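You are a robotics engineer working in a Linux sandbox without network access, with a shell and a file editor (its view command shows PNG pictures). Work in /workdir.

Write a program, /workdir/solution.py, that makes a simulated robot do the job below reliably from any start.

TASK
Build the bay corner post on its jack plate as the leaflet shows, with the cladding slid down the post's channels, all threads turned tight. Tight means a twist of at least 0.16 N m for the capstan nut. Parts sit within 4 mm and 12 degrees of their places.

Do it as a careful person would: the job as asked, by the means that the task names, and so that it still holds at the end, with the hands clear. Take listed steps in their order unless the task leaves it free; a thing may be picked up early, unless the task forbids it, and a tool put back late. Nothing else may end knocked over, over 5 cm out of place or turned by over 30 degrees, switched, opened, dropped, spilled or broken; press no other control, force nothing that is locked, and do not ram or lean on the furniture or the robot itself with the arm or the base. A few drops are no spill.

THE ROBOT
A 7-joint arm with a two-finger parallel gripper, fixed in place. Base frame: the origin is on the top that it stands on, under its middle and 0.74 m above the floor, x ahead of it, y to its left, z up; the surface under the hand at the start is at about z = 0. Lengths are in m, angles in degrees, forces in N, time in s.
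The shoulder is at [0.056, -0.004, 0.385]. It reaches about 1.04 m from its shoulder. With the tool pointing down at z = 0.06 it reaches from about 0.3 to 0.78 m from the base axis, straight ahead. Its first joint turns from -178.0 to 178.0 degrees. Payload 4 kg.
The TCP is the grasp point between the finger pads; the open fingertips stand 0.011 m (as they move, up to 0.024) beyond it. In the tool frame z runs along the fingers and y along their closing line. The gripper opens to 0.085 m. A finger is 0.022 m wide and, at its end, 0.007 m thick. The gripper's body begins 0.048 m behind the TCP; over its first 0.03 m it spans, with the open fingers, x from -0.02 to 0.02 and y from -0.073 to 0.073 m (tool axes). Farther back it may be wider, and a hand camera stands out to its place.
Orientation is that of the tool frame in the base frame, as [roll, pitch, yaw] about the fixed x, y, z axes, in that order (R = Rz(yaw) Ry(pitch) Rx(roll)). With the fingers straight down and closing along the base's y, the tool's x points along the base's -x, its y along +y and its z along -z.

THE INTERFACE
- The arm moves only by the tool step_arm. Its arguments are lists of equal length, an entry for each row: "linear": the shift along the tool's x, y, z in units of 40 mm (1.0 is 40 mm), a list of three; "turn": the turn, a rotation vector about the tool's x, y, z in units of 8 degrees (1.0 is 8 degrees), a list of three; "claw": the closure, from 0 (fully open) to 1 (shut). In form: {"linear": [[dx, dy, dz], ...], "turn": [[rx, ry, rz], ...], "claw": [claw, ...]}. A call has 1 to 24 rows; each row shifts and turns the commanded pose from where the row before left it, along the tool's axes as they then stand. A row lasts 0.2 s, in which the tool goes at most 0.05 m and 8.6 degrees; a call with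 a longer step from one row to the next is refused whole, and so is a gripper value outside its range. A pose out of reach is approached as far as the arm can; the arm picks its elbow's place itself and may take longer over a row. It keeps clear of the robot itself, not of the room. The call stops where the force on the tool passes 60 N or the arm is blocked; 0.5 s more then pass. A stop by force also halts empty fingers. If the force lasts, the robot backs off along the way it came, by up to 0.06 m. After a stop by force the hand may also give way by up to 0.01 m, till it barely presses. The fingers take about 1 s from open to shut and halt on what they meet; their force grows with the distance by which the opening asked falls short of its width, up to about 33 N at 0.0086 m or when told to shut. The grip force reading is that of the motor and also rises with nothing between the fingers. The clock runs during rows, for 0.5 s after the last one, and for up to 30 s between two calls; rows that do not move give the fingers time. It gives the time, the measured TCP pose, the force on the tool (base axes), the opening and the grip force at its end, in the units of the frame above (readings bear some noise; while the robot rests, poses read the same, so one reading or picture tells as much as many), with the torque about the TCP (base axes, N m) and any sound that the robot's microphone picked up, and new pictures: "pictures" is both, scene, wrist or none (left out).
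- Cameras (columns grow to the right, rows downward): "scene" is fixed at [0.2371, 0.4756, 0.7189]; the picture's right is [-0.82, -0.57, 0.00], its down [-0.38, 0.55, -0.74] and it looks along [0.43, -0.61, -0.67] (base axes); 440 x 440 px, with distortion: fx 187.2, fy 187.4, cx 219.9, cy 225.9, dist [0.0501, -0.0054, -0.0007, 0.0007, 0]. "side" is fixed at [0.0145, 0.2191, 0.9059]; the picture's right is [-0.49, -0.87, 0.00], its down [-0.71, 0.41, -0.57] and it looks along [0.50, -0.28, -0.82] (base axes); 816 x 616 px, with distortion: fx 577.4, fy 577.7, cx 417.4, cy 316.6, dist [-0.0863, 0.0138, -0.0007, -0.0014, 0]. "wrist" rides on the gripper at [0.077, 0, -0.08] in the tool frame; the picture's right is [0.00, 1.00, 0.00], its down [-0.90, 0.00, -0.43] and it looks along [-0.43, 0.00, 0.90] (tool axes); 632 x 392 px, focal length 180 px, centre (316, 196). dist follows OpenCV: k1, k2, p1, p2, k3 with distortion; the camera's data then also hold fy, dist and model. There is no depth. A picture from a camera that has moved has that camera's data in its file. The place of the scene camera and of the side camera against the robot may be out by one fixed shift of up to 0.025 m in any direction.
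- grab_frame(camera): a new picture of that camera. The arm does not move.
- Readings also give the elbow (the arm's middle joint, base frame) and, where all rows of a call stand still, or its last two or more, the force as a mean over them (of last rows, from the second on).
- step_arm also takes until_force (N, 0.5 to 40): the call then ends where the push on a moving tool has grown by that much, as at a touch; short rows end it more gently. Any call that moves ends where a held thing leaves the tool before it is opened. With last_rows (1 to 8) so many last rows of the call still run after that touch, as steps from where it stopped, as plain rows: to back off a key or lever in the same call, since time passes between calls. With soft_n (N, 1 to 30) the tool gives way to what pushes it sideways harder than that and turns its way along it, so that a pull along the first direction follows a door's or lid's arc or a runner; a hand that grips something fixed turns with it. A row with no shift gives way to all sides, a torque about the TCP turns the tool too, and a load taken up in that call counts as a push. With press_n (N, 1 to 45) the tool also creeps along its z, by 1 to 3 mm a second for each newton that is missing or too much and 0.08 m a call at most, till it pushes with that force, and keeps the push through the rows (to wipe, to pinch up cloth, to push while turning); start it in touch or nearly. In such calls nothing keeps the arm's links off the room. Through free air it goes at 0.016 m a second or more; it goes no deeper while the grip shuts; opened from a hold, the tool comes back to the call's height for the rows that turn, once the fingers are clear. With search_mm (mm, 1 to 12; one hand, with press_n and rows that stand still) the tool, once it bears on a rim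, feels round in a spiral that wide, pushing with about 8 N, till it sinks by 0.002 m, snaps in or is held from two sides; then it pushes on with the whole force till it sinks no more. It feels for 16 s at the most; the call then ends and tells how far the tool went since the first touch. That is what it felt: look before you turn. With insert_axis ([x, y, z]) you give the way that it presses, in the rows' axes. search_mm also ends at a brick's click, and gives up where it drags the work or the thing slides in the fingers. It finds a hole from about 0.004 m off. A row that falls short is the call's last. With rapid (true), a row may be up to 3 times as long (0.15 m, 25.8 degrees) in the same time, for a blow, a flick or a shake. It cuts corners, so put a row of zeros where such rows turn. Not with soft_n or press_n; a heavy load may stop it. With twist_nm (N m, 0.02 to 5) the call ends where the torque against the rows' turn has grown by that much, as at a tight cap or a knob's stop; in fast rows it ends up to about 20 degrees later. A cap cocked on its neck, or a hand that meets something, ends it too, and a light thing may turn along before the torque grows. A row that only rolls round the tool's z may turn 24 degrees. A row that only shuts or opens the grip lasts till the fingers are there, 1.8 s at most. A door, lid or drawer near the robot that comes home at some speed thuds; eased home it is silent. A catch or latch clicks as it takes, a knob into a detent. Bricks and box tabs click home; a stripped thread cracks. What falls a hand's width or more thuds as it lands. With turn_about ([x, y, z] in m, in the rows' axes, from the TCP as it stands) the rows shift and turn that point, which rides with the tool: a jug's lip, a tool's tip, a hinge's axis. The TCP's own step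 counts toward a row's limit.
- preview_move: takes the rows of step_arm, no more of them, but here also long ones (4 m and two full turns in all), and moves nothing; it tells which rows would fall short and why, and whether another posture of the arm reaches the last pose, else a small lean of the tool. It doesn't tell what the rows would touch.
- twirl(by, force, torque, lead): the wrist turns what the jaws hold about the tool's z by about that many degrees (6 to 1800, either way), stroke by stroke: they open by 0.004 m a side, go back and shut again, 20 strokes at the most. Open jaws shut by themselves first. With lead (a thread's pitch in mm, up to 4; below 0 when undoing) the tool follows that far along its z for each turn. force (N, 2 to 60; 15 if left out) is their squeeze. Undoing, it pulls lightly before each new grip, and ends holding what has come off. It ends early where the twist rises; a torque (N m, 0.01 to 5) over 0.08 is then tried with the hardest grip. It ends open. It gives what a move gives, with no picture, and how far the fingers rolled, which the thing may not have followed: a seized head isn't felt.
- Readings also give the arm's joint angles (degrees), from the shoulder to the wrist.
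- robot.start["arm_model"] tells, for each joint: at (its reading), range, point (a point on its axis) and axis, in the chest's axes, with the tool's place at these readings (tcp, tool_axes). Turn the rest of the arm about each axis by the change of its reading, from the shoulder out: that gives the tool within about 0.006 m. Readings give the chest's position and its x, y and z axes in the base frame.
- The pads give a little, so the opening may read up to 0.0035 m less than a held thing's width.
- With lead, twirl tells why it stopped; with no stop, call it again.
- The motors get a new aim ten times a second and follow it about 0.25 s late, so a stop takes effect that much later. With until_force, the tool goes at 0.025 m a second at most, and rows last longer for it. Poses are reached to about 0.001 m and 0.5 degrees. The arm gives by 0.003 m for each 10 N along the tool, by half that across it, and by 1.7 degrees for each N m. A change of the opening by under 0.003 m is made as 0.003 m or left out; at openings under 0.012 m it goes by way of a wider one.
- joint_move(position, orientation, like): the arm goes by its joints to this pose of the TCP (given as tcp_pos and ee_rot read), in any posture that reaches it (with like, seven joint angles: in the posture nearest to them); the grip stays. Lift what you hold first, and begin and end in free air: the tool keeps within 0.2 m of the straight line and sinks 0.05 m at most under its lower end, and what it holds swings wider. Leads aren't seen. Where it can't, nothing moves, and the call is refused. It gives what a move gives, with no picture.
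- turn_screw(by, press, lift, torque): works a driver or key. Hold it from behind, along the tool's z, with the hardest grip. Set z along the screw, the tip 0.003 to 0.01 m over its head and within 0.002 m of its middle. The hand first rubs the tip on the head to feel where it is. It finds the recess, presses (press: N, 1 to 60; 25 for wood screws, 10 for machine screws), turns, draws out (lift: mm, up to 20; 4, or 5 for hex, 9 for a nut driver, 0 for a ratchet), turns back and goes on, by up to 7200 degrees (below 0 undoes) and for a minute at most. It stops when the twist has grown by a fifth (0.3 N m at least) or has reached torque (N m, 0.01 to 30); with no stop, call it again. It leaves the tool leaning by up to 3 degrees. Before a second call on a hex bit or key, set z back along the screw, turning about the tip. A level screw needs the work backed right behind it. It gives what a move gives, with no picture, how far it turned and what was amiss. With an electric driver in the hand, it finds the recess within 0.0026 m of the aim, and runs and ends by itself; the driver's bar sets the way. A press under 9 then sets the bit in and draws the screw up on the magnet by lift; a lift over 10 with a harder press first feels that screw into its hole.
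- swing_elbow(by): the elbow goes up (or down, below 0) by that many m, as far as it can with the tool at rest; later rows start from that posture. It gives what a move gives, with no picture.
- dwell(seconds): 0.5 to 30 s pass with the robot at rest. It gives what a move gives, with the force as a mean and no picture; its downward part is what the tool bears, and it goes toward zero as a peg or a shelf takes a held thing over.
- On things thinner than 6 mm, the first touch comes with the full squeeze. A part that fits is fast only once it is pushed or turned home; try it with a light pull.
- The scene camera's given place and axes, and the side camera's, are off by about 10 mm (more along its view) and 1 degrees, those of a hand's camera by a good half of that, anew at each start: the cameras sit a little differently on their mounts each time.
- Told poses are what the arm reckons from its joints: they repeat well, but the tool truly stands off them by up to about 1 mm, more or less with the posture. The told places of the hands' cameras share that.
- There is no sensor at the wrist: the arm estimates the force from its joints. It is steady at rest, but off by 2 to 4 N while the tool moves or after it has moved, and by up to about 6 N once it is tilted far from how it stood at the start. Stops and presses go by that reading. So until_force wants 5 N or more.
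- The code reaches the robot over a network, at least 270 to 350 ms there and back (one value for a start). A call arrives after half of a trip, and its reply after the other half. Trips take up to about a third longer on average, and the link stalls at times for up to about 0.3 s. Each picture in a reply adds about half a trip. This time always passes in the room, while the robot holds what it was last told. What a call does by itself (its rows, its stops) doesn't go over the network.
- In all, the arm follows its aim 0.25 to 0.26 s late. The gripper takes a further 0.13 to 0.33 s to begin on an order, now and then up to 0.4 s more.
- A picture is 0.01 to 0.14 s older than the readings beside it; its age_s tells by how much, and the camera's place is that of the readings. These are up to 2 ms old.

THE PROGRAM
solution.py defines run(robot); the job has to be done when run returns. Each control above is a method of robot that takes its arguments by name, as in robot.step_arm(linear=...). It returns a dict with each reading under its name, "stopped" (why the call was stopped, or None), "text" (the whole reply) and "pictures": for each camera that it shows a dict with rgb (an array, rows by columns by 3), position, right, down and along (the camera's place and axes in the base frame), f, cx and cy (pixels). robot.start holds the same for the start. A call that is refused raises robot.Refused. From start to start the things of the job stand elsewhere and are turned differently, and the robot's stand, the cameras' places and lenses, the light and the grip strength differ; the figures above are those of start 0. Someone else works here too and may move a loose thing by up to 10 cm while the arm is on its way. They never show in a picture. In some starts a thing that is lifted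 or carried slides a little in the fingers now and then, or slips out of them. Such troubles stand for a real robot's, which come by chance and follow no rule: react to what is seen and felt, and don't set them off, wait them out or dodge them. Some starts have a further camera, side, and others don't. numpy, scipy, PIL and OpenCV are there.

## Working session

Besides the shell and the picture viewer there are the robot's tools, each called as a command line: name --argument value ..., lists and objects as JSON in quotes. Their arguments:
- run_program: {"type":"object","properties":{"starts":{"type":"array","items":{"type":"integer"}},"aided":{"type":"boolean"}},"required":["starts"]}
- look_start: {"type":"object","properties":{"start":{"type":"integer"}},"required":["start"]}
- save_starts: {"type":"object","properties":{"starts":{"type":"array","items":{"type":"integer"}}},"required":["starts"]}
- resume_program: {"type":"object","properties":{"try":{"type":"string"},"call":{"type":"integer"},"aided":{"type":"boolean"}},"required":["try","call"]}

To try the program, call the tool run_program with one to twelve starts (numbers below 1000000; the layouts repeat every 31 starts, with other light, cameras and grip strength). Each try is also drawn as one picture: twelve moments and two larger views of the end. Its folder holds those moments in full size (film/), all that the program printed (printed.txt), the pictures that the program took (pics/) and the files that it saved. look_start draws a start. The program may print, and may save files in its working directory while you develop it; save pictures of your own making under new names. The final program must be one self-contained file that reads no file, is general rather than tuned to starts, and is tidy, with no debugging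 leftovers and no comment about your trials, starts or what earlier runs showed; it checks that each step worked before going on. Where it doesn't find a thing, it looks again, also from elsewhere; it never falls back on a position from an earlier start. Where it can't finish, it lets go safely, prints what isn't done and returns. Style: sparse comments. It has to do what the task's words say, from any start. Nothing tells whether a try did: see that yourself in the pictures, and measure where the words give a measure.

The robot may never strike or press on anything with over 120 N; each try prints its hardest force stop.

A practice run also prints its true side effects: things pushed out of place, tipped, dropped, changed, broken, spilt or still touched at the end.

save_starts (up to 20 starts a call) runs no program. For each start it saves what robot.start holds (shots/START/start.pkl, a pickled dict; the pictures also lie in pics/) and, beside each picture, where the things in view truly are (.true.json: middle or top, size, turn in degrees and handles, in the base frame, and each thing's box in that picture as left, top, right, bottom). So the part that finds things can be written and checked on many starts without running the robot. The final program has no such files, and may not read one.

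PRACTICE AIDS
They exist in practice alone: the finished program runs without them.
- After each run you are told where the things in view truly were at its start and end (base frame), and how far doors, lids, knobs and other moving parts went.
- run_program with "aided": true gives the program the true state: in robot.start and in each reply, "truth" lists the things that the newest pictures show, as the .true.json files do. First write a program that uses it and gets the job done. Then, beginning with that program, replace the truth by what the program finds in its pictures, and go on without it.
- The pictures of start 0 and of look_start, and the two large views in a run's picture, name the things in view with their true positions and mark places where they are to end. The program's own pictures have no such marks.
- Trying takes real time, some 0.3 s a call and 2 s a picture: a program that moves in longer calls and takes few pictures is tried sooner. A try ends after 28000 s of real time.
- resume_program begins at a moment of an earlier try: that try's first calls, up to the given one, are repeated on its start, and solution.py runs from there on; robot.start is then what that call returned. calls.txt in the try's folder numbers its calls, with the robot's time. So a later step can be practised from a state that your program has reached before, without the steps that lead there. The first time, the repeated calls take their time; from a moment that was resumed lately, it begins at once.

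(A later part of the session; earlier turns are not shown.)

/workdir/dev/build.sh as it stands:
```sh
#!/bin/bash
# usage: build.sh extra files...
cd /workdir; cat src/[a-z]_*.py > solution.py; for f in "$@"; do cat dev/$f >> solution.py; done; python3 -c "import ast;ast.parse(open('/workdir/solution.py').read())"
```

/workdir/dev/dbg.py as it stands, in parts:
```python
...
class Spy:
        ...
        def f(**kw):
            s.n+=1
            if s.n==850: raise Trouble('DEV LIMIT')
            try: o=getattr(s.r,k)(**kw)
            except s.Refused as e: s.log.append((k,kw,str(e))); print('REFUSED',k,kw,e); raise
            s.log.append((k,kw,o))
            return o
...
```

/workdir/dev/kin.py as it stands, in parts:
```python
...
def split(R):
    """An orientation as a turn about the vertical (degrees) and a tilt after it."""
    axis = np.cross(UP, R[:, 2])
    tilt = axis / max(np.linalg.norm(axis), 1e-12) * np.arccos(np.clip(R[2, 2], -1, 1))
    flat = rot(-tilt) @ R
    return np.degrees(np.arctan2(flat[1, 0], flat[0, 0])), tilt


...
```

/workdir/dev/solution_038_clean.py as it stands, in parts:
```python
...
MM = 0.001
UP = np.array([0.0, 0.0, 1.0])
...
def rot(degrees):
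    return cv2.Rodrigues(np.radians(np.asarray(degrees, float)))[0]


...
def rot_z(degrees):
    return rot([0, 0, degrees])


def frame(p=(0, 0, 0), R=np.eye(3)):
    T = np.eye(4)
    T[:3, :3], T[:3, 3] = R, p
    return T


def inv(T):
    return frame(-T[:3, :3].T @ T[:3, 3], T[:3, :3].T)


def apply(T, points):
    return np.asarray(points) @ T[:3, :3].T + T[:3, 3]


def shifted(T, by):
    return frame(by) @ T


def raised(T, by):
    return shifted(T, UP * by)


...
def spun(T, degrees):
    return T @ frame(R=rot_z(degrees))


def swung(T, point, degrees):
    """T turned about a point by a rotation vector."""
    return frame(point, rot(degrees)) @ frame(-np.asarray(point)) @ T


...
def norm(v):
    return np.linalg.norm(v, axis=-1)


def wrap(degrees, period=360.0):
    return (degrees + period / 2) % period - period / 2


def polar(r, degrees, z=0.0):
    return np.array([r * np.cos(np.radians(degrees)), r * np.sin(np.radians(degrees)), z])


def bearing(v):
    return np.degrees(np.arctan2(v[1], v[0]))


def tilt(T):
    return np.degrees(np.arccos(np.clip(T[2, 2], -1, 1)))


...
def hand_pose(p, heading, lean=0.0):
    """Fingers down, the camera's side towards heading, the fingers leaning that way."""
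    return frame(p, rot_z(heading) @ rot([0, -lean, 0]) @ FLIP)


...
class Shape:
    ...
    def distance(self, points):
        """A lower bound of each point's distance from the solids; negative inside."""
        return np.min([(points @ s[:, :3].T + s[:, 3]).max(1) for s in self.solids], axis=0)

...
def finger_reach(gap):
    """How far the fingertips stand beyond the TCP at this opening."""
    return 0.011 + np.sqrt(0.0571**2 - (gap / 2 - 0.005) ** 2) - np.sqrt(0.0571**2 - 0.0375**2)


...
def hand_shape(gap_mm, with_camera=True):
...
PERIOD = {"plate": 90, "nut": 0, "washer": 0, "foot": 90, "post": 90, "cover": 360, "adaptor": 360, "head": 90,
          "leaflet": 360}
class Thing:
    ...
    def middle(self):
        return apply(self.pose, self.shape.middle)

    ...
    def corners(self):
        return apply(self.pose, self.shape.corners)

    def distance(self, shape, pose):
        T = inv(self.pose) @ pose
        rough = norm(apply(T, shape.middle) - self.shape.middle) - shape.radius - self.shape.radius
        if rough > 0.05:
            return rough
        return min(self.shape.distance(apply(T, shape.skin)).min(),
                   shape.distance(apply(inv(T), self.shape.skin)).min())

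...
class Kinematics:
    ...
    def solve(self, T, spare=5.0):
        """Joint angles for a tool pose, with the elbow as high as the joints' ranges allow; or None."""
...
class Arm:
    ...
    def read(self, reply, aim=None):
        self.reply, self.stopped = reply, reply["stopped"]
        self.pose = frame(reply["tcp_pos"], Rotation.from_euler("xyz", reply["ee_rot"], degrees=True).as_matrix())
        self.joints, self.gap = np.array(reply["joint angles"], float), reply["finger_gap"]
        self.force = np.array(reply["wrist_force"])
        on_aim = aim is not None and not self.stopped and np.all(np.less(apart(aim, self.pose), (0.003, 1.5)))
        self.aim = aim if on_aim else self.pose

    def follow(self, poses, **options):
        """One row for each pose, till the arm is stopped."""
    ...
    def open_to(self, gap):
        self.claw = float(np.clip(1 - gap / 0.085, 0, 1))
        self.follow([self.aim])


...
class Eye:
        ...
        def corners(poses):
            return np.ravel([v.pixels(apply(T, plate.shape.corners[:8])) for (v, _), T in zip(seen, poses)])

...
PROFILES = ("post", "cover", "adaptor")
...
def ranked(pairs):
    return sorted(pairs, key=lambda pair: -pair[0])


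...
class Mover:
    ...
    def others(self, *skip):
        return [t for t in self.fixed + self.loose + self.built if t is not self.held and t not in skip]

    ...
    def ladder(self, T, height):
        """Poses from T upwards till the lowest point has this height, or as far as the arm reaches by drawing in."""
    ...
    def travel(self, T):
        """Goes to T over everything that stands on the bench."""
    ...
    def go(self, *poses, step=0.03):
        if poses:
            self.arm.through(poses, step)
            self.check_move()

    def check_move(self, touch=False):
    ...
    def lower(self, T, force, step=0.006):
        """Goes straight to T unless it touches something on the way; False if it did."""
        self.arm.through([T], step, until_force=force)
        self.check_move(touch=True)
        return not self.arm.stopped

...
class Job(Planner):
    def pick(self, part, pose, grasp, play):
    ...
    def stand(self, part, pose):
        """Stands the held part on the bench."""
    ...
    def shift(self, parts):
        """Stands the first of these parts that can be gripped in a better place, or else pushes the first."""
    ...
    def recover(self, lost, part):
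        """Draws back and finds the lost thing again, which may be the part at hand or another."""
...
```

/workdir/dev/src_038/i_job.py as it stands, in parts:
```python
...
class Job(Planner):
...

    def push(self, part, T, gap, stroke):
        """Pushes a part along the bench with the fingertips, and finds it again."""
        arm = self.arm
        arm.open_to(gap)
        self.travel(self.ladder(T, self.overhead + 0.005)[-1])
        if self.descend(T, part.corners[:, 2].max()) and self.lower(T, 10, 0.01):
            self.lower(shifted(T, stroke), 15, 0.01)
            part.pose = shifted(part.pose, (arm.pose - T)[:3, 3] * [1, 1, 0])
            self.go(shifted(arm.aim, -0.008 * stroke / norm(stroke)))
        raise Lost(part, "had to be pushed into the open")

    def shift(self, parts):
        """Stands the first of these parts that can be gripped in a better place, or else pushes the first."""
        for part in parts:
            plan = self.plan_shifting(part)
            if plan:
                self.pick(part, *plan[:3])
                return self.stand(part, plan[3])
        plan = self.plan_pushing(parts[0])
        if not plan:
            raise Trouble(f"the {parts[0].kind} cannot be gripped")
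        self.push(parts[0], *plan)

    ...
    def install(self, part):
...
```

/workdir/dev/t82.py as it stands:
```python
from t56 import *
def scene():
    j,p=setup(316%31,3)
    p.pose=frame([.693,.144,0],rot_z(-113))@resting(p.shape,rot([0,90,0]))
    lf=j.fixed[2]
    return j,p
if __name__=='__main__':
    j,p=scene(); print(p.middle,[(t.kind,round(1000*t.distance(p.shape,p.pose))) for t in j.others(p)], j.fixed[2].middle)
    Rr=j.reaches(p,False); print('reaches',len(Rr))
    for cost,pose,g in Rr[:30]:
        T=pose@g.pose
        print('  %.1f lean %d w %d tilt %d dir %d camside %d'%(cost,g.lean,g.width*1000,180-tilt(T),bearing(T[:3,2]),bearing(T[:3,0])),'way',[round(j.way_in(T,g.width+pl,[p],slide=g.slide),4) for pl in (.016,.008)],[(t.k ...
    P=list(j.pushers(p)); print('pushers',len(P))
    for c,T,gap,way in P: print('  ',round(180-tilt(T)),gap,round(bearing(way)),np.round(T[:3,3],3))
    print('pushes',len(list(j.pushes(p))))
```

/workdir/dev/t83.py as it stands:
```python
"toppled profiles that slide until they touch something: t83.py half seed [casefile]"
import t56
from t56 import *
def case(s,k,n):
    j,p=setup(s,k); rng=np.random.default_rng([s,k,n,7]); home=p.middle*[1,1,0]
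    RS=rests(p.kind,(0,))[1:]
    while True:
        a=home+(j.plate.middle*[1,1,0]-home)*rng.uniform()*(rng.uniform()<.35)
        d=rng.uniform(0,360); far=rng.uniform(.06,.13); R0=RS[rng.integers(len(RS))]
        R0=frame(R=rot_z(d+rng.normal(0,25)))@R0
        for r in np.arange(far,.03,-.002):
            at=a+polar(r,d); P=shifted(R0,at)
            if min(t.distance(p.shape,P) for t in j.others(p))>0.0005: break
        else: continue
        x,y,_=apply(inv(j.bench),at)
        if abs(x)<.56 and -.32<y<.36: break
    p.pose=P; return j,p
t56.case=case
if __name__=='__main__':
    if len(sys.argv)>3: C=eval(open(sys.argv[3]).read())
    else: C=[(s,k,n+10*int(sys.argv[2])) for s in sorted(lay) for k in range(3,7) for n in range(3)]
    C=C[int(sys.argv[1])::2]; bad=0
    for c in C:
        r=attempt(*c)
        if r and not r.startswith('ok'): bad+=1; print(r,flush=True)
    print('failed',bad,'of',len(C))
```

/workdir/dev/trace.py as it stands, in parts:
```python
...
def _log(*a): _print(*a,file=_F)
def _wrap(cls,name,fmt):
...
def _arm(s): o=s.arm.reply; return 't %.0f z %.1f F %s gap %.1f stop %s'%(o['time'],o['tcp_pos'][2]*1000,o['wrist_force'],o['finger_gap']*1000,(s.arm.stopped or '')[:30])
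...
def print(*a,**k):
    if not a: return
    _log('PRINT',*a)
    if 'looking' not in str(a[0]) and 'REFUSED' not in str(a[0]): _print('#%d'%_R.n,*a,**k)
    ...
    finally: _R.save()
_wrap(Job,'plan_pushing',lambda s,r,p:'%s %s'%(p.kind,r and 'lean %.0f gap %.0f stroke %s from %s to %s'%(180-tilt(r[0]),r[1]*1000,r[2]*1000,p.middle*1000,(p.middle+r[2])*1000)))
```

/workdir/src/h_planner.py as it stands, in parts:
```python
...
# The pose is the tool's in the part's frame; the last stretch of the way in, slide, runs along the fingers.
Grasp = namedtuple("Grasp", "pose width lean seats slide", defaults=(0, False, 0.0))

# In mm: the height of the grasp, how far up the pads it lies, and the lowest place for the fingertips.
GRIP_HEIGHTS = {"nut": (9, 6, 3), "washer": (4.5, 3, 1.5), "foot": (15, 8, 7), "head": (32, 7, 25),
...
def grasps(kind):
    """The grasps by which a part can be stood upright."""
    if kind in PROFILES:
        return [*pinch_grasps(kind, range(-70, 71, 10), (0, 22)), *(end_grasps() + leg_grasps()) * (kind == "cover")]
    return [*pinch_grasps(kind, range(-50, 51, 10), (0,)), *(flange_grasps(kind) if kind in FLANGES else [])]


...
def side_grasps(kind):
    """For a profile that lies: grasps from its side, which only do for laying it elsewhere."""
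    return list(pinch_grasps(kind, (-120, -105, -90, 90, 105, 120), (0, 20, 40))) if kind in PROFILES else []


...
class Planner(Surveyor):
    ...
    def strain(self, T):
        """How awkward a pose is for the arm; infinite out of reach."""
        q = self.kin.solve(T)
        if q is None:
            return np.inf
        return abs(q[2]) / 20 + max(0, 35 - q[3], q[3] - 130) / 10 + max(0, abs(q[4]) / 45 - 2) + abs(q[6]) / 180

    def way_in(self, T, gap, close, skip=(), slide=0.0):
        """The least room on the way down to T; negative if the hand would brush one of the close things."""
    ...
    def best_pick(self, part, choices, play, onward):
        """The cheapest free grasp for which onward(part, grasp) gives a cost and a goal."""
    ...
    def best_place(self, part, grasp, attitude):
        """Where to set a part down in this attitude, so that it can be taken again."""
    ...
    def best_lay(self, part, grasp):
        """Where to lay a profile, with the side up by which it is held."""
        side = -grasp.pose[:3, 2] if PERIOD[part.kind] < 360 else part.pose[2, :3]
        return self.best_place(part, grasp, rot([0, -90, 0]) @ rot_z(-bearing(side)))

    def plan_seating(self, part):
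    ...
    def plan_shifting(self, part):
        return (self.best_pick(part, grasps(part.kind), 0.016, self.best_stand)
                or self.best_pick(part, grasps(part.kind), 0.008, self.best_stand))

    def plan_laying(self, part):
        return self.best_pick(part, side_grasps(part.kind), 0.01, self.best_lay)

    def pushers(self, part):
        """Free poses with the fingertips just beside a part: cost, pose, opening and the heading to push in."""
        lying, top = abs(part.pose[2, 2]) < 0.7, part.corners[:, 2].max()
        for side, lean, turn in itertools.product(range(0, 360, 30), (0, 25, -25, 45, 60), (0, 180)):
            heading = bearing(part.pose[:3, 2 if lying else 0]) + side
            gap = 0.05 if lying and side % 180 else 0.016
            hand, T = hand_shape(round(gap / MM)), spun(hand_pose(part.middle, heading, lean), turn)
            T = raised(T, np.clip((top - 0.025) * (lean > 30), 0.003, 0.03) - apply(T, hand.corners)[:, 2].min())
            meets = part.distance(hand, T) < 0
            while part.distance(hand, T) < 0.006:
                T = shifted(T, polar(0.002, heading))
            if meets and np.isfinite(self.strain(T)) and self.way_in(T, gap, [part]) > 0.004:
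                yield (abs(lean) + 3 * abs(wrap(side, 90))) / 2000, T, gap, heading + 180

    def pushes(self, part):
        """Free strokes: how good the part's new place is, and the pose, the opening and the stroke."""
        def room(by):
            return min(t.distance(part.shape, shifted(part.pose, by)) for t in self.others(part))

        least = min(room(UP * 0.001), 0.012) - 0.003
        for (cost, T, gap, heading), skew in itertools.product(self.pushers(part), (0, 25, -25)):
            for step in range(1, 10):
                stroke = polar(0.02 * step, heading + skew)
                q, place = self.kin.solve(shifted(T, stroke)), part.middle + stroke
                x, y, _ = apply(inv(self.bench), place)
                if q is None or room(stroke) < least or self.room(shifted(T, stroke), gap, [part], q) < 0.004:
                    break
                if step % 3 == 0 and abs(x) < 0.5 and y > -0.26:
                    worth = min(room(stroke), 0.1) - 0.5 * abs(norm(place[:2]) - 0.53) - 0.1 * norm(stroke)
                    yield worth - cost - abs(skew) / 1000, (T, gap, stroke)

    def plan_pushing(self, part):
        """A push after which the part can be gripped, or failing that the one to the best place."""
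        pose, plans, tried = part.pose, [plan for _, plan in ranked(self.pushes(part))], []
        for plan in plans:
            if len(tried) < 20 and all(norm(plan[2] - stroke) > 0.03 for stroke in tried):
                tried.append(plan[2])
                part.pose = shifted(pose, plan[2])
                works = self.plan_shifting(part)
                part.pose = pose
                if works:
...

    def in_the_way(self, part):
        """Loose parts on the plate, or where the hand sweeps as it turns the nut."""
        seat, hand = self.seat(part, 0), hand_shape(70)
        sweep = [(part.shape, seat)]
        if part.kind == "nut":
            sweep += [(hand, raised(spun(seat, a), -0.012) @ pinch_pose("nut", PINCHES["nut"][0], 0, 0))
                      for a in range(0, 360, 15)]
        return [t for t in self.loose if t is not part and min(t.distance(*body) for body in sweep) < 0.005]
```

```bash
cd /workdir; python3 - <<'E'
def sub(p,a,b):
    s=open(p).read(); assert s.count(a)==1,(p,a,s.count(a)); open(p,'w').write(s.replace(a,b))
p='src/h_planner.py'
sub(p,'''        side = -grasp.pose[:3, 2] if PERIOD[part.kind] < 360 else part.pose[2, :3]
        return self.best_place(part, grasp, rot([0, -90, 0]) @ rot_z(-bearing(side)))
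''','''        return self.best_place(part, grasp, rot([0, 90, 0]) @ rot_z(-bearing(grasp.pose[:3, 2])))
''')
sub(p,'''                or self.best_pick(part, grasps(part.kind), 0.008, self.best_stand))

    def plan_laying(self, part):
        return self.best_pick(part, side_grasps(part.kind), 0.01, self.best_lay)
''','''                or self.best_pick(part, grasps(part.kind), 0.008, self.best_stand)
                or self.best_pick(part, side_grasps(part.kind), 0.01, self.best_lay))
''')
sub('src/i_job.py','''"""Stands the first of these parts that can be gripped in a better place, or else pushes the first."""''','''"""Moves the first of these parts that can be gripped to a better place, or else pushes the first."""''')
E
awk 'length>120{print FILENAME": "FNR}' src/*.py
cd dev; export OMP_NUM_THREADS=1; sed -i 's/j.reaches(p,False)/j.reaches(p,grasps(p.kind))/' t82.py t73.py; python3 - <<'E'
from t82 import *
import time
for k in PROFILES: print(k,len(grasps(k)),len(side_grasps(k)))
j,p=scene(); t=time.process_time()
r=j.plan_shifting(p); print('%.1f s'%(time.process_time()-t), r[1].lean, r[1].width, np.round((r[0]@r[1].pose),2), np.round(r[3],2))
j.install(p); print('installed',j.picks,getattr(j,'pushed',0))
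E
python3 t83.py 0 0 c83.txt & python3 t83.py 1 0 c83.txt; wait
```

```text
post 152 144
cover 140 72
adaptor 106 72
1.1 s 70.0 0.054 [[ 0.39  0.92  0.    0.69]
 [ 0.92 -0.39 -0.    0.14]
 [-0.   -0.   -1.    0.03]
 [ 0.    0.    0.    1.  ]] [[-0.    0.87 -0.5   0.32]
 [-0.   -0.5  -0.87  0.39]
 [-1.    0.    0.    0.03]
 [ 0.    0.    0.    1.  ]]
the post was not set down upright; looking for it
installed 3 1
(6, 4, 1) cover: cannot be gripped at [0.91 0.33] r 0.92 bench [-0.33  0.2 ] ax 63 up [-1.  0.  0.] {} picks 0
(11, 3, 1) post: cannot be gripped at [0.95 0.3 ] r 0.94 bench [-0.38  0.15] ax 37 up [-0.7 -0.7  0. ] {} picks 0
failed 2 of 2
failed 0 of 2
```

```bash
cd /workdir/dev; export OMP_NUM_THREADS=1; cat > t85.py <<'E'
"hard cases only: which remedy is used. t85.py half seeds"
import t83,t56
from t56 import *
from collections import Counter
C=Counter()
for seed in map(int,sys.argv[2].split(',')):
  for c in [(s,k,n+10*seed) for s in sorted(lay)[int(sys.argv[1])::2] for k in range(3,7) for n in range(8)]:
    j,p=t83.case(*c); C['n']+=1
    near=min(t.distance(p.shape,p.pose) for t in j.others(p))
    if near>.03 and norm(p.middle[:2]-[.056,0])<.72 and norm(p.middle[:2]-[.056,0])>.3: continue
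    if j.best_pick(p,grasps(p.kind),.008,j.best_stand): C['stand']+=1; continue
    use=[]; sh=j.plan_shifting; pu=j.push
    def sh2(q):
        r=sh(q)
        if r and tilt(r[3])>45: use.append('lay')
        return r
    def pu2(q,T,gap,stroke):
        way=q.middle-apply(T,[0,0,.02]); use.append('push%d'%(round(abs(wrap(bearing(stroke)-bearing(T[:3,0]),180))))); return pu(q,T,gap,stroke)
    j.plan_shifting=sh2; j.push=pu2; at=p.middle; P=p.pose
    try:
        with contextlib.redirect_stdout(io.StringIO()): j.install(p)
        res='ok'
    except Trouble as e: res='FAIL'
    C[res]+=1
    print(c,p.kind,res,use,'r %.2f'%norm(at[:2]-[.056,0]),'ax',round(wrap(bearing(P[:3,2])-bearing(at),180)),np.round(P[2,:3],1),'near %.0f'%(near*1000),flush=True)
print(C)
E
(timeout 560 python3 t85.py 0 1 > o0.txt 2>&1 & timeout 560 python3 t85.py 1 1 > o1.txt 2>&1; wait); cat o0.txt o1.txt | cut -c1-150
```

```text
(0, 6, 12) adaptor ok ['push0'] r 0.77 ax 81 [-1.  0.  0.] near 38
(2, 4, 17) cover ok [] r 0.45 ax -50 [0.7 0.7 0. ] near 4
(4, 5, 17) adaptor ok ['lay'] r 0.38 ax -6 [-0. -1.  0.] near 9
(4, 6, 12) adaptor ok ['lay'] r 0.37 ax 22 [-1.  0.  0.] near 18
(6, 4, 12) cover FAIL [] r 0.95 ax -80 [-1.  0.  0.] near 68
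(6, 4, 14) cover ok ['push25'] r 0.89 ax -86 [0.7 0.7 0. ] near 10
(6, 4, 16) cover ok ['push0'] r 0.76 ax 32 [0.7 0.7 0. ] near 68
(8, 4, 11) cover ok ['push0'] r 0.85 ax -67 [-1.  0.  0.] near 172
(8, 4, 14) cover ok ['push0'] r 0.82 ax -61 [-1.  0.  0.] near 178
(8, 4, 15) cover ok ['push0'] r 0.65 ax -30 [0.7 0.7 0. ] near 3
(12, 4, 14) cover ok ['push0'] r 0.31 ax -12 [0.7 0.7 0. ] near 14
(12, 6, 12) adaptor ok ['push0'] r 0.81 ax 77 [ 1. -0.  0.] near 33
(12, 6, 17) adaptor ok ['push0'] r 0.83 ax -58 [-1.  0.  0.] near 51
(14, 4, 10) cover ok ['push25'] r 0.68 ax 51 [0.7 0.7 0. ] near 2
(14, 4, 13) cover ok ['push0'] r 0.63 ax -86 [0.7 0.7 0. ] near 1
(14, 4, 14) cover ok ['push25'] r 0.65 ax 58 [0.7 0.7 0. ] near 1
(14, 4, 17) cover ok ['push0'] r 0.62 ax 46 [0.7 0.7 0. ] near 11
(14, 5, 11) adaptor ok ['push0'] r 0.79 ax -79 [-0. -1.  0.] near 56
(14, 5, 12) adaptor ok ['lay'] r 0.72 ax 9 [-0. -1.  0.] near 28
(14, 5, 13) adaptor ok ['lay'] r 0.75 ax -13 [-1.  0.  0.] near 9
(14, 5, 14) adaptor ok [] r 0.76 ax -56 [-1.  0.  0.] near 1
(14, 5, 15) adaptor ok ['lay'] r 0.75 ax 6 [-1.  0.  0.] near 1
(16, 4, 16) cover ok ['push0'] r 0.56 ax -13 [0.7 0.7 0. ] near 1
(18, 3, 11) post ok ['lay'] r 0.63 ax 6 [-0.7 -0.7  0. ] near 1
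(22, 4, 16) cover ok ['push25'] r 0.27 ax 86 [-1.  0.  0.] near 6
(28, 3, 12) post ok ['lay'] r 0.35 ax -15 [-1.  0.  0.] near 2
(28, 5, 15) adaptor ok ['lay'] r 0.60 ax 6 [-0. -1.  0.] near 9
(28, 6, 11) adaptor ok ['push0'] r 0.78 ax -63 [ 1. -0.  0.] near 35
(28, 6, 16) adaptor FAIL ['push0'] r 0.87 ax 59 [ 1. -0.  0.] near 54
(28, 6, 17) adaptor FAIL [] r 0.88 ax 60 [-0. -1.  0.] near 103
(30, 3, 14) post ok ['lay'] r 0.34 ax -2 [-1.  0.  0.] near 6
(30, 4, 12) cover ok ['push25'] r 0.31 ax 68 [0.7 0.7 0. ] near 9
(30, 4, 16) cover ok ['push25'] r 0.34 ax 18 [0.7 0.7 0. ] near 20
(30, 5, 15) adaptor ok ['lay'] r 0.49 ax -51 [ 1. -0.  0.] near 14
Counter({'n': 512, 'stand': 306, 'ok': 31, 'FAIL': 3})
(1, 3, 17) post ok ['lay'] r 0.32 ax -49 [-1.  0.  0.] near 3
(1, 6, 10) adaptor ok ['lay'] r 0.75 ax -62 [-1.  0.  0.] near 3
(1, 6, 11) adaptor FAIL [] r 0.89 ax 67 [ 1. -0.  0.] near 94
(1, 6, 12) adaptor FAIL [] r 0.76 ax -66 [ 1. -0.  0.] near 2
(1, 6, 14) adaptor ok ['lay'] r 0.69 ax -32 [-1.  0.  0.] near 2
(5, 4, 11) cover ok ['push0'] r 0.56 ax -84 [-0.7 -0.7  0. ] near 5
(5, 5, 13) adaptor ok ['lay'] r 0.68 ax 49 [ 1. -0.  0.] near 1
(5, 5, 15) adaptor ok ['push25'] r 0.72 ax -39 [-1.  0.  0.] near 1
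(7, 3, 12) post ok ['push0'] r 0.85 ax 75 [-1.  0.  0.] near 232
(7, 5, 14) adaptor ok [] r 0.48 ax -60 [-1.  0.  0.] near 1
(9, 3, 12) post FAIL [] r 0.95 ax -54 [-1.  0.  0.] near 47
(9, 3, 14) post FAIL [] r 0.91 ax 67 [-0.7 -0.7  0. ] near 5
(9, 3, 16) post FAIL [] r 0.88 ax 65 [-0.7 -0.7  0. ] near 1
(9, 4, 16) cover ok ['push25'] r 0.72 ax 62 [0.7 0.7 0. ] near 12
(9, 5, 17) adaptor ok [] r 0.44 ax 24 [ 1. -0.  0.] near 3
(11, 3, 11) post ok [] r 0.71 ax -15 [-0.7 -0.7  0. ] near 3
(11, 3, 12) post ok ['push0'] r 0.79 ax 82 [-1.  0.  0.] near 11
(11, 3, 13) post FAIL [] r 0.91 ax -64 [-1.  0.  0.] near 55
(11, 3, 14) post ok ['lay', 'push0', 'lay'] r 0.82 ax 76 [-0.7 -0.7  0. ] near 2
(11, 3, 15) post ok ['push0'] r 0.87 ax -80 [-0.7 -0.7  0. ] near 111
(11, 3, 16) post ok ['push0'] r 0.79 ax -67 [-1.  0.  0.] near 87
(11, 3, 17) post ok ['push0'] r 0.80 ax -73 [-0.7 -0.7  0. ] near 65
(11, 4, 14) cover ok ['push0'] r 0.75 ax 28 [-0.7 -0.7  0. ] near 24
(11, 4, 16) cover ok [] r 0.71 ax -34 [-0.7 -0.7  0. ] near 1
(13, 4, 12) cover ok ['push0'] r 0.40 ax -5 [0.7 0.7 0. ] near 1
(13, 4, 14) cover ok ['push25'] r 0.38 ax 3 [0.7 0.7 0. ] near 2
(13, 5, 14) adaptor FAIL [] r 0.16 ax -35 [-1.  0.  0.] near 7
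(13, 5, 16) adaptor ok ['lay'] r 0.36 ax 14 [-0. -1.  0.] near 1
(17, 3, 10) post ok ['lay'] r 0.60 ax 31 [-0.7 -0.7  0. ] near 1
(17, 3, 11) post ok ['lay'] r 0.71 ax 65 [-1.  0.  0.] near 1
(17, 3, 12) post ok ['lay'] r 0.68 ax -6 [-1.  0.  0.] near 3
(17, 3, 13) post ok ['lay'] r 0.73 ax 73 [-0.7 -0.7  0. ] near 2
(17, 4, 13) cover ok [] r 0.58 ax 46 [0.7 0.7 0. ] near 17
(17, 4, 15) cover ok [] r 0.64 ax -85 [-0.7 -0.7  0. ] near 1
(19, 6, 12) adaptor ok ['lay'] r 0.61 ax 15 [-0. -1.  0.] near 16
(21, 4, 10) cover ok [] r 0.53 ax 47 [-0.7 -0.7  0. ] near 13
(21, 4, 13) cover ok ['push25'] r 0.62 ax -21 [0.7 0.7 0. ] near 2
(21, 4, 14) cover ok ['lay'] r 0.63 ax -27 [-1.  0.  0.] near 7
(21, 5, 13) adaptor ok ['lay'] r 0.33 ax 69 [-1.  0.  0.] near 1
(23, 6, 12) adaptor ok ['lay'] r 0.72 ax 72 [-1.  0.  0.] near 1
(25, 3, 13) post ok ['lay'] r 0.64 ax 11 [-1.  0.  0.] near 1
(25, 3, 15) post ok ['push25'] r 0.77 ax -75 [-1.  0.  0.] near 122
(25, 3, 16) post ok ['push0'] r 0.77 ax 86 [-0.7 -0.7  0. ] near 23
(25, 4, 11) cover ok [] r 0.65 ax -81 [-0.7 -0.7  0. ] near 18
(25, 4, 17) cover ok [] r 0.59 ax 21 [0.7 0.7 0. ] near 2
(29, 6, 16) adaptor ok ['push0'] r 0.74 ax 89 [-0. -1.  0.] near 145
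Counter({'n': 480, 'stand': 288, 'ok': 39, 'FAIL': 7})
```

```bash
cd /workdir; python3 - <<'E'
def sub(p,a,b):
    s=open(p).read(); assert s.count(a)==1,(p,a,s.count(a)); open(p,'w').write(s.replace(a,b))
p='src/h_planner.py'
a=open(p).read()
old=a[a.index('    def pushers('):a.index('    def in_the_way(')]
sub(p,old,'''    def pushers(self, part):
        """Free places for the fingertips just beside a part: cost, and the push with a stroke of unit length."""
        lying, top = abs(part.pose[2, 2]) < 0.7, part.corners[:, 2].max()
        for side, lean, turn in itertools.product(range(0, 360, 30), (0, 25, -25, 45, 60), (0, 180)):
            heading = bearing(part.pose[:3, 2 if lying else 0]) + side
            gap = 0.05 if lying and side % 180 else 0.016
            hand, T = hand_shape(round(gap / MM)), spun(hand_pose(part.middle, heading, lean), turn)
            T = raised(T, np.clip((top - 0.025) * (lean > 30), 0.003, 0.03) - apply(T, hand.corners)[:, 2].min())
            meets = part.distance(hand, T) < 0
            while part.distance(hand, T) < 0.006:
                T = shifted(T, polar(0.002, heading))
            if meets and np.isfinite(self.strain(T)) and self.way_in(T, gap, [part]) > 0.004:
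                yield (abs(lean) + 3 * abs(wrap(side, 90))) / 2000, Push(T, gap, polar(-1, heading), False)

    def draggers(self, part):
        """The same just over a part, to draw it in when it is too far off to get behind."""
        hand, heading = hand_shape(16), bearing(part.middle - self.kin.shoulder)
        for lean, turn in itertools.product((45, 57, 68), (0, 180)):
            T = spun(hand_pose(part.middle, heading, lean), turn) @ frame([0, 0, -finger_reach(0.016)])
            while part.distance(hand, T) < 0.004:
                T = raised(T, 0.001)
            if np.isfinite(self.strain(T)) and self.way_in(T, 0.016, [part]) > 0.004:
                yield 0.1 + lean / 2000, Push(T, 0.016, polar(-1, heading), True)

    def pushes(self, part):
        """Free pushes, each with how good the part's new place is."""
        def room(by):
            return min(t.distance(part.shape, shifted(part.pose, by)) for t in self.others(part))

        least = min(room(UP * 0.001), 0.012) - 0.003
        for (cost, push), skew in itertools.product([*self.pushers(part), *self.draggers(part)], (0, 25, -25)):
            for step in range(1, 10):
                stroke = rot_z(skew) @ push.stroke * 0.02 * step
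                T, place = shifted(push.pose, stroke), part.middle + stroke
                q, (x, y, _) = self.kin.solve(T), apply(inv(self.bench), place)
                if q is None or room(stroke) < least or self.room(T, push.gap, [part], q) < 0.004:
                    break
                if step % 3 == 0 and abs(x) < 0.5 and y > -0.26:
                    worth = min(room(stroke), 0.1) - 0.5 * abs(norm(place[:2]) - 0.53) - 0.1 * norm(stroke)
                    yield worth - cost - abs(skew) / 1000, push._replace(stroke=stroke)

    def plan_pushing(self, part):
        """A push after which the part can be gripped, or failing that the one to the best place."""
        pose, pushes, tried = part.pose, [push for _, push in ranked(self.pushes(part))], []
        for push in pushes:
            if len(tried) < 20 and all(norm(push.stroke - stroke) > 0.03 for stroke in tried):
                tried.append(push.stroke)
                part.pose = shifted(pose, push.stroke)
                works = self.plan_shifting(part)
                part.pose = pose
                if works:
                    return push
        return pushes[0] if pushes else None

''')
sub(p,'''defaults=(0, False, 0.0))
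''','''defaults=(0, False, 0.0))
Push = namedtuple("Push", "pose gap stroke on_top")
''')
p='src/i_job.py'
sub(p,'''    def push(self, part, T, gap, stroke):''','''    def push(self, part, T, gap, stroke, on_top):''')
sub(p,'''            self.lower(shifted(T, stroke), 15, 0.01)
''','''            if on_top:
                self.lower(raised(T, -0.012), 6, 0.002)
            self.lower(shifted(arm.aim, stroke), 15, 0.01)
''')
sub(p,'''            self.go(shifted(arm.aim, -0.008 * stroke / norm(stroke)))''','''            self.go(shifted(arm.aim, 0.008 * (UP if on_top else -stroke / norm(stroke))))''')
E
awk 'length>120{print FILENAME": "FNR}' src/*.py
cd dev; export OMP_NUM_THREADS=1; echo "[(6,4,1),(11,3,1),(6,4,12),(28,6,16),(28,6,17),(1,6,11),(1,6,12),(9,3,12),(9,3,14),(9,3,16),(11,3,13),(13,5,14)]" > c83.txt; python3 t83.py 0 0 c83.txt & python3 t83.py 1 0 c83.txt; wait
```

```text
(6, 4, 12) cover: cannot be gripped at [0.95 0.33] r 0.95 bench [-0.36  0.23] ax -80 up [-1.  0.  0.] {} picks 0
(1, 6, 12) adaptor: cannot be gripped at [0.45 0.65] r 0.76 bench [0.33 0.28] ax -65 up [ 1. -0.  0.] {'leaflet': 2} picks 0
(13, 5, 14) adaptor: cannot be gripped at [0.2  0.06] r 0.16 bench [ 0.   -0.12] ax -35 up [-1.  0.  0.] {'stand': 16, 'plate': 7, 'foot': 30} picks 0
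failed 1 of 6
(11, 3, 13) post: cannot be gripped at [0.95 0.16] r 0.91 bench [-0.28  0.25] ax -63 up [-1.  0.  0.] {} picks 0
failed 3 of 6
```

```bash
cd /workdir; cat > dev/chaos5.py <<'E'

def _try(s,part,f):
    try: f()
    except Lost as e:
        _log('PRINT',e); s.recover(e.part,part); return False
    return True
def _inst(s,part):
    if part.kind not in PROFILES: return
    rng=np.random.default_rng(int(abs(part.pose[0,3])*1e7))
    def topple():
        plan=s.plan_shifting(part)
        if not plan: return
        s.pick(part,*plan[:3])
        if norm(part.middle[:2])<.55: s.travel(raised(plan[3],.15)@inv(s.grip)); s.go(raised(s.arm.aim,-.11))
        else: s.go(*s.ladder(s.arm.aim,.04)[1:])
        for _ in range(40):
            P=swung(s.arm.aim,s.arm.aim[:3,3],polar(28,rng.uniform(0,360)))
            if s.kin.solve(P) is not None and s.room(P)>.01: s.go(P); break
        s.arm.open_to(s.width+0.02); s.arm.follow([s.arm.aim]*3); s.arm.follow([raised(s.arm.aim,.02),raised(s.arm.aim,.04)]); s.arm.open_to(0); s.check_move()
    _try(s,part,topple)
    if tilt(part.pose)<20: return
    s.pushers=lambda p:[]; plan=s.plan_pushing(part); del s.pushers
    _log('CHAOS drag',part.kind,bool(plan),'up',np.round(part.pose[2,:3],1),'ax %.0f'%wrap(bearing(part.pose[:3,2])-bearing(part.middle),180))
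    if plan:
        m=part.middle; _try(s,part,lambda:s.push(part,*plan)); _log('CHAOS moved',(part.middle-m)*1000,'of',plan.stroke*1000)
    plan=s.best_pick(part,side_grasps(part.kind),.01,s.best_lay)
    _log('CHAOS lay',part.kind,plan and (plan[1].lean,plan[1].width),'up',np.round(part.pose[2,:3],1))
    if plan:
        _try(s,part,lambda:(s.pick(part,*plan[:3]),s.stand(part,plan[3]))); _log('CHAOS laid',(part.middle-apply(plan[3],part.shape.middle))*1000)
    for _ in range(4):
        if _try(s,part,lambda:s.shift([part])): break
    _log('CHAOS end',part.kind,round(tilt(part.pose)))
Job.install=_inst
E
python3 - <<'E'
p='/workdir/dev/trace.py'; s=open(p).read()
s=s.replace("'lean %.0f gap %.0f stroke %s from %s to %s'%(180-tilt(r[0]),","'top %s lean %.0f gap %.0f stroke %s from %s to %s'%(r[3],180-tilt(r[0]),")
s+="_wrap(Job,'descend',lambda s,r,*a:None if r else 'TOUCH '+_arm(s))\n"
open(p,'w').write(s)
E
dev/build.sh dbg.py trace.py chaos5.py
```

```text
(no output)
```

run_program --starts '[1,6,9,11,14,28]' --aided true

```text
start 1: the program crashed; ended at 857 s after 267 calls; force stops 0; side effects: none; picture: runs/039_start1/film.png
truly, at the start (base frame, m): thrust washer middle [0.573, 0.363, 0.004], turned -162.0 degrees; post foot middle [0.39, 0.351, 0.015], turned -125.0 degrees; corner post middle [0.378, 0.087, 0.055], turned -164.0 degrees; frame adaptor middle [0.528, 0.255, 0.055], turned 134.0 degrees; frame adaptor middle [0.556, 0.636, 0.055], turned 39.0 degrees; corner cover middle [0.251, 0.118, 0.055], turned -177.0 degrees; post head middle [0.669, 0.324, 0.02], turned 176.0 degrees; capstan nut middle [0.517, 0.427, 0.009], turned 175.0 degrees; jack plate middle [0.417, 0.219, 0.03], turned 45.0 degrees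; leaflet middle [0.225, 0.503, 0.133], turned 48.0 degrees
truly, at the end (base frame, m): thrust washer middle [0.573, 0.363, 0.004], turned -162.0 degrees; post foot middle [0.39, 0.351, 0.015], turned -125.0 degrees; corner post middle [0.521, 0.0, 0.055], turned 80.0 degrees; frame adaptor middle [0.484, 0.136, 0.011], turned 141.0 degrees; frame adaptor middle [0.556, 0.636, 0.055], turned 39.0 degrees; corner cover middle [0.354, -0.137, 0.055], turned -90.0 degrees; post head middle [0.669, 0.324, 0.02], turned 176.0 degrees; capstan nut middle [0.517, 0.427, 0.009], turned 175.0 degrees; jack plate middle [0.417, 0.219, 0.03], turned 45.0 degrees
Traceback (most recent call last):
  File "solution.py", line 1977, in _try
    try: f()
         ~^^
  File "solution.py", line 1993, in topple
    s.arm.open_to(s.width+0.02); s.arm.follow([s.arm.aim]*3); s.arm.follow([raised(s.arm.aim,.02),raised(s.arm.aim,.04)]); s.arm.open_to(0); s.check_move()
                                                                                                                                             ~~~~~~~~~~~~^^
  File "solution.py", line 1055, in check_move
    raise Lost(part, "slipped out of the fingers")
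<run_path>.Lost: the adaptor slipped out of the fingers

During handling of the above exception, another exception occurred:

Traceback (most recent call last):
  File "solution.py", line 1969, in run
    try: _run(_R)
         ~~~~^^^^
  File "solution.py", line 1867, in run
    job.install(part)
    ~~~~~~~~~~~^^^^^^
  File "solution.py", line 1994, in _inst
    _try(s,part,topple)
    ~~~~^^^^^^^^^^^^^^^
  File "solution.py", line 1979, in _try
    _log('PRINT',e); s.recover(e.part,part); return False
                     ~~~~~~~~~^^^^^^^^^^^^^
  File "solution.py", line 1826, in recover
    if not (by_stack and views and self.find_on_stack(part, views)):
                                   ~~~~~~~~~~~~~~~~~~^^^^^^^^^^^^^
  File "solution.py", line 1913, in g
    try: r=f(s,*a,**k)
           ~^^^^^^^^^^
  File "solution.py", line 1805, in find_on_stack
    base, others = self.base(part), self.others(part)
                   ~~~~~~~~~^^^^^^
  File "solution.py", line 1400, in base
    return next(t for t in self.fixed + self.built if t.kind == kind)
StopIteration

start 6: the program crashed; ended at 652 s after 163 calls; force stops 0; side effects: none; picture: runs/039_start6/film.png
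truly, at the start (base frame, m): thrust washer middle [0.607, 0.15, 0.004], turned -47.0 degrees; post foot middle [0.721, 0.486, 0.015], turned -129.0 degrees; corner post middle [0.694, 0.214, 0.055], turned -167.0 degrees; frame adaptor middle [0.489, 0.023, 0.055], turned 133.0 degrees; frame adaptor middle [0.485, -0.126, 0.055], turned -116.0 degrees; corner cover middle [0.84, 0.398, 0.055], turned -41.0 degrees; post head middle [0.38, 0.029, 0.02], turned -55.0 degrees; capstan nut middle [0.504, 0.122, 0.009], turned 108.0 degrees; jack plate middle [0.537, 0.24, 0.03], turned -135.0 degrees; leaflet middle [0.777, 0.029, 0.133], turned -134.0 degrees
truly, at the end (base frame, m): thrust washer middle [0.607, 0.15, 0.004], turned -47.0 degrees; post foot middle [0.721, 0.486, 0.015], turned -129.0 degrees; corner post middle [0.51, 0.268, 0.037], turned 164.0 degrees; frame adaptor middle [0.489, 0.023, 0.055], turned 133.0 degrees; frame adaptor middle [0.485, -0.126, 0.055], turned -116.0 degrees; corner cover middle [0.84, 0.398, 0.055], turned -41.0 degrees; post head middle [0.38, 0.029, 0.02], turned -55.0 degrees; capstan nut middle [0.504, 0.122, 0.009], turned 108.0 degrees; jack plate middle [0.538, 0.24, 0.03], turned -135.0 degrees; leaflet middle [0.779, 0.027, 0.133], turned -134.0 degrees
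Traceback (most recent call last):
  File "solution.py", line 1977, in _try
    try: f()
         ~^^
  File "solution.py", line 2005, in <lambda>
    if _try(s,part,lambda:s.shift([part])): break
                          ~~~~~~~^^^^^^^^
  File "solution.py", line 1764, in shift
    return self.stand(part, plan[3])
           ~~~~~~~~~~^^^^^^^^^^^^^^^
  File "solution.py", line 1913, in g
    try: r=f(s,*a,**k)
           ~^^^^^^^^^^
  File "solution.py", line 1636, in stand
    self.travel(self.ladder(pose @ inv(self.grip), self.overhead + 0.005)[-1])
    ~~~~~~~~~~~^^^^^^^^^^^^^^^^^^^^^^^^^^^^^^^^^^^^^^^^^^^^^^^^^^^^^^^^^^^^^^^
  File "solution.py", line 1029, in travel
    self.hop(before, q, down[0] if q is hops[-1] else self.kin.forward(q)[0])
    ~~~~~~~~^^^^^^^^^^^^^^^^^^^^^^^^^^^^^^^^^^^^^^^^^^^^^^^^^^^^^^^^^^^^^^^^^
  File "solution.py", line 1039, in hop
    self.check_move(touch=True)
    ~~~~~~~~~~~~~~~^^^^^^^^^^^^
  File "solution.py", line 1055, in check_move
    raise Lost(part, "slipped out of the fingers")
<run_path>.Lost: the post slipped out of the fingers

During handling of the above exception, another exception occurred:

Traceback (most recent call last):
  File "solution.py", line 1969, in run
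    try: _run(_R)
         ~~~~^^^^
  File "solution.py", line 1867, in run
    job.install(part)
    ~~~~~~~~~~~^^^^^^
  File "solution.py", line 2005, in _inst
    if _try(s,part,lambda:s.shift([part])): break
       ~~~~^^^^^^^^^^^^^^^^^^^^^^^^^^^^^^^
  File "solution.py", line 1979, in _try
    _log('PRINT',e); s.recover(e.part,part); return False
                     ~~~~~~~~~^^^^^^^^^^^^^
  File "solution.py", line 1826, in recover
    if not (by_stack and views and self.find_on_stack(part, views)):
                                   ~~~~~~~~~~~~~~~~~~^^^^^^^^^^^^^
  File "solution.py", line 1913, in g
    try: r=f(s,*a,**k)
           ~^^^^^^^^^^
  File "solution.py", line 1805, in find_on_stack
    base, others = self.base(part), self.others(part)
                   ~~~~~~~~~^^^^^^
  File "solution.py", line 1400, in base
    return next(t for t in self.fixed + self.built if t.kind == kind)
StopIteration

start 9: the program ran to its end; ended at 1720 s after 515 calls; force stops 0; side effects: none; picture: runs/039_start9/film.png
truly, at the start (base frame, m): thrust washer middle [0.541, -0.094, 0.004], turned -64.0 degrees; post foot middle [0.684, 0.075, 0.015], turned -56.0 degrees; corner post middle [0.887, 0.284, 0.055], turned -144.0 degrees; frame adaptor middle [0.378, 0.085, 0.055], turned 152.0 degrees; frame adaptor middle [0.51, 0.069, 0.055], turned -51.0 degrees; corner cover middle [0.644, 0.388, 0.055], turned -30.0 degrees; post head middle [0.368, -0.141, 0.02], turned 157.0 degrees; capstan nut middle [0.391, -0.017, 0.009], turned -145.0 degrees
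truly, at the end (base frame, m): thrust washer middle [0.541, -0.094, 0.004], turned -64.0 degrees; post foot middle [0.684, 0.075, 0.015], turned -56.0 degrees; corner post middle [0.951, 0.286, 0.055], turned -157.0 degrees; frame adaptor middle [0.386, 0.079, 0.055], turned -174.0 degrees; frame adaptor middle [0.311, 0.218, 0.055], turned 140.0 degrees; corner cover middle [0.426, 0.298, 0.055], turned 0.0 degrees; post head middle [0.368, -0.141, 0.02], turned 157.0 degrees; capstan nut middle [0.391, -0.017, 0.009], turned -145.0 degrees; jack plate middle [0.608, 0.169, 0.03], turned -135.0 degrees
#513 The post is built.

start 11: the program ran to its end; ended at 1437 s after 441 calls; force stops 0; side effects: none; picture: runs/039_start11/film.png
truly, at the start (base frame, m): thrust washer middle [0.431, -0.069, 0.004], turned 155.0 degrees; post foot middle [0.693, 0.271, 0.015], turned -52.0 degrees; corner post middle [0.849, 0.242, 0.055], turned 20.0 degrees; frame adaptor middle [0.635, 0.016, 0.055], turned 31.0 degrees; frame adaptor middle [0.726, 0.053, 0.055], turned 112.0 degrees; corner cover middle [0.72, 0.149, 0.055], turned -130.0 degrees; post head middle [0.339, -0.007, 0.02], turned 5.0 degrees; capstan nut middle [0.446, 0.106, 0.009], turned -128.0 degrees; leaflet middle [0.779, -0.112, 0.133], turned -130.0 degrees
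truly, at the end (base frame, m): 
#439 The post is built.

start 14: the program ran to its end; ended at 1225 s after 378 calls; force stops 0; side effects: none; picture: runs/039_start14/film.png
truly, at the start (base frame, m): thrust washer middle [0.661, -0.309, 0.004], turned -151.0 degrees; post foot middle [0.397, -0.125, 0.015], turned 91.0 degrees; corner post middle [0.521, -0.086, 0.055], turned 175.0 degrees; frame adaptor middle [0.789, -0.338, 0.055], turned 142.0 degrees; frame adaptor middle [0.699, -0.237, 0.055], turned -35.0 degrees; corner cover middle [0.676, -0.129, 0.055], turned -129.0 degrees; post head middle [0.49, -0.416, 0.02], turned -133.0 degrees; capstan nut middle [0.454, -0.27, 0.009], turned 138.0 degrees
truly, at the end (base frame, m): 
#376 The post is built.

start 28: the program ran to its end; ended at 1712 s after 528 calls; force stops 0; side effects: none; picture: runs/039_start28/film.png
truly, at the start (base frame, m): thrust washer middle [0.444, 0.203, 0.004], turned -84.0 degrees; post foot middle [0.388, 0.473, 0.015], turned -130.0 degrees; corner post middle [0.108, 0.307, 0.055], turned 159.0 degrees; frame adaptor middle [0.596, 0.378, 0.055], turned 122.0 degrees; frame adaptor middle [0.719, 0.491, 0.055], turned 50.0 degrees; corner cover middle [0.16, 0.434, 0.055], turned -174.0 degrees; post head middle [0.72, 0.264, 0.02], turned 13.0 degrees; capstan nut middle [0.512, 0.365, 0.009], turned 85.0 degrees
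truly, at the end (base frame, m): thrust washer middle [0.448, 0.202, 0.004], turned -80.0 degrees; post foot middle [0.388, 0.473, 0.015], turned -130.0 degrees; corner post middle [0.172, 0.339, 0.055], turned 120.0 degrees; frame adaptor middle [0.573, 0.144, 0.055], turned -80.0 degrees; frame adaptor middle [0.586, 0.072, 0.055], turned -100.0 degrees; corner cover middle [0.449, 0.059, 0.055], turned -123.0 degrees; post head middle [0.72, 0.264, 0.02], turned 13.0 degrees; capstan nut middle [0.512, 0.365, 0.009], turned 85.0 degrees; jack plate middle [0.4, 0.31, 0.03], turned 0.0 degrees
#526 The post is built.
```

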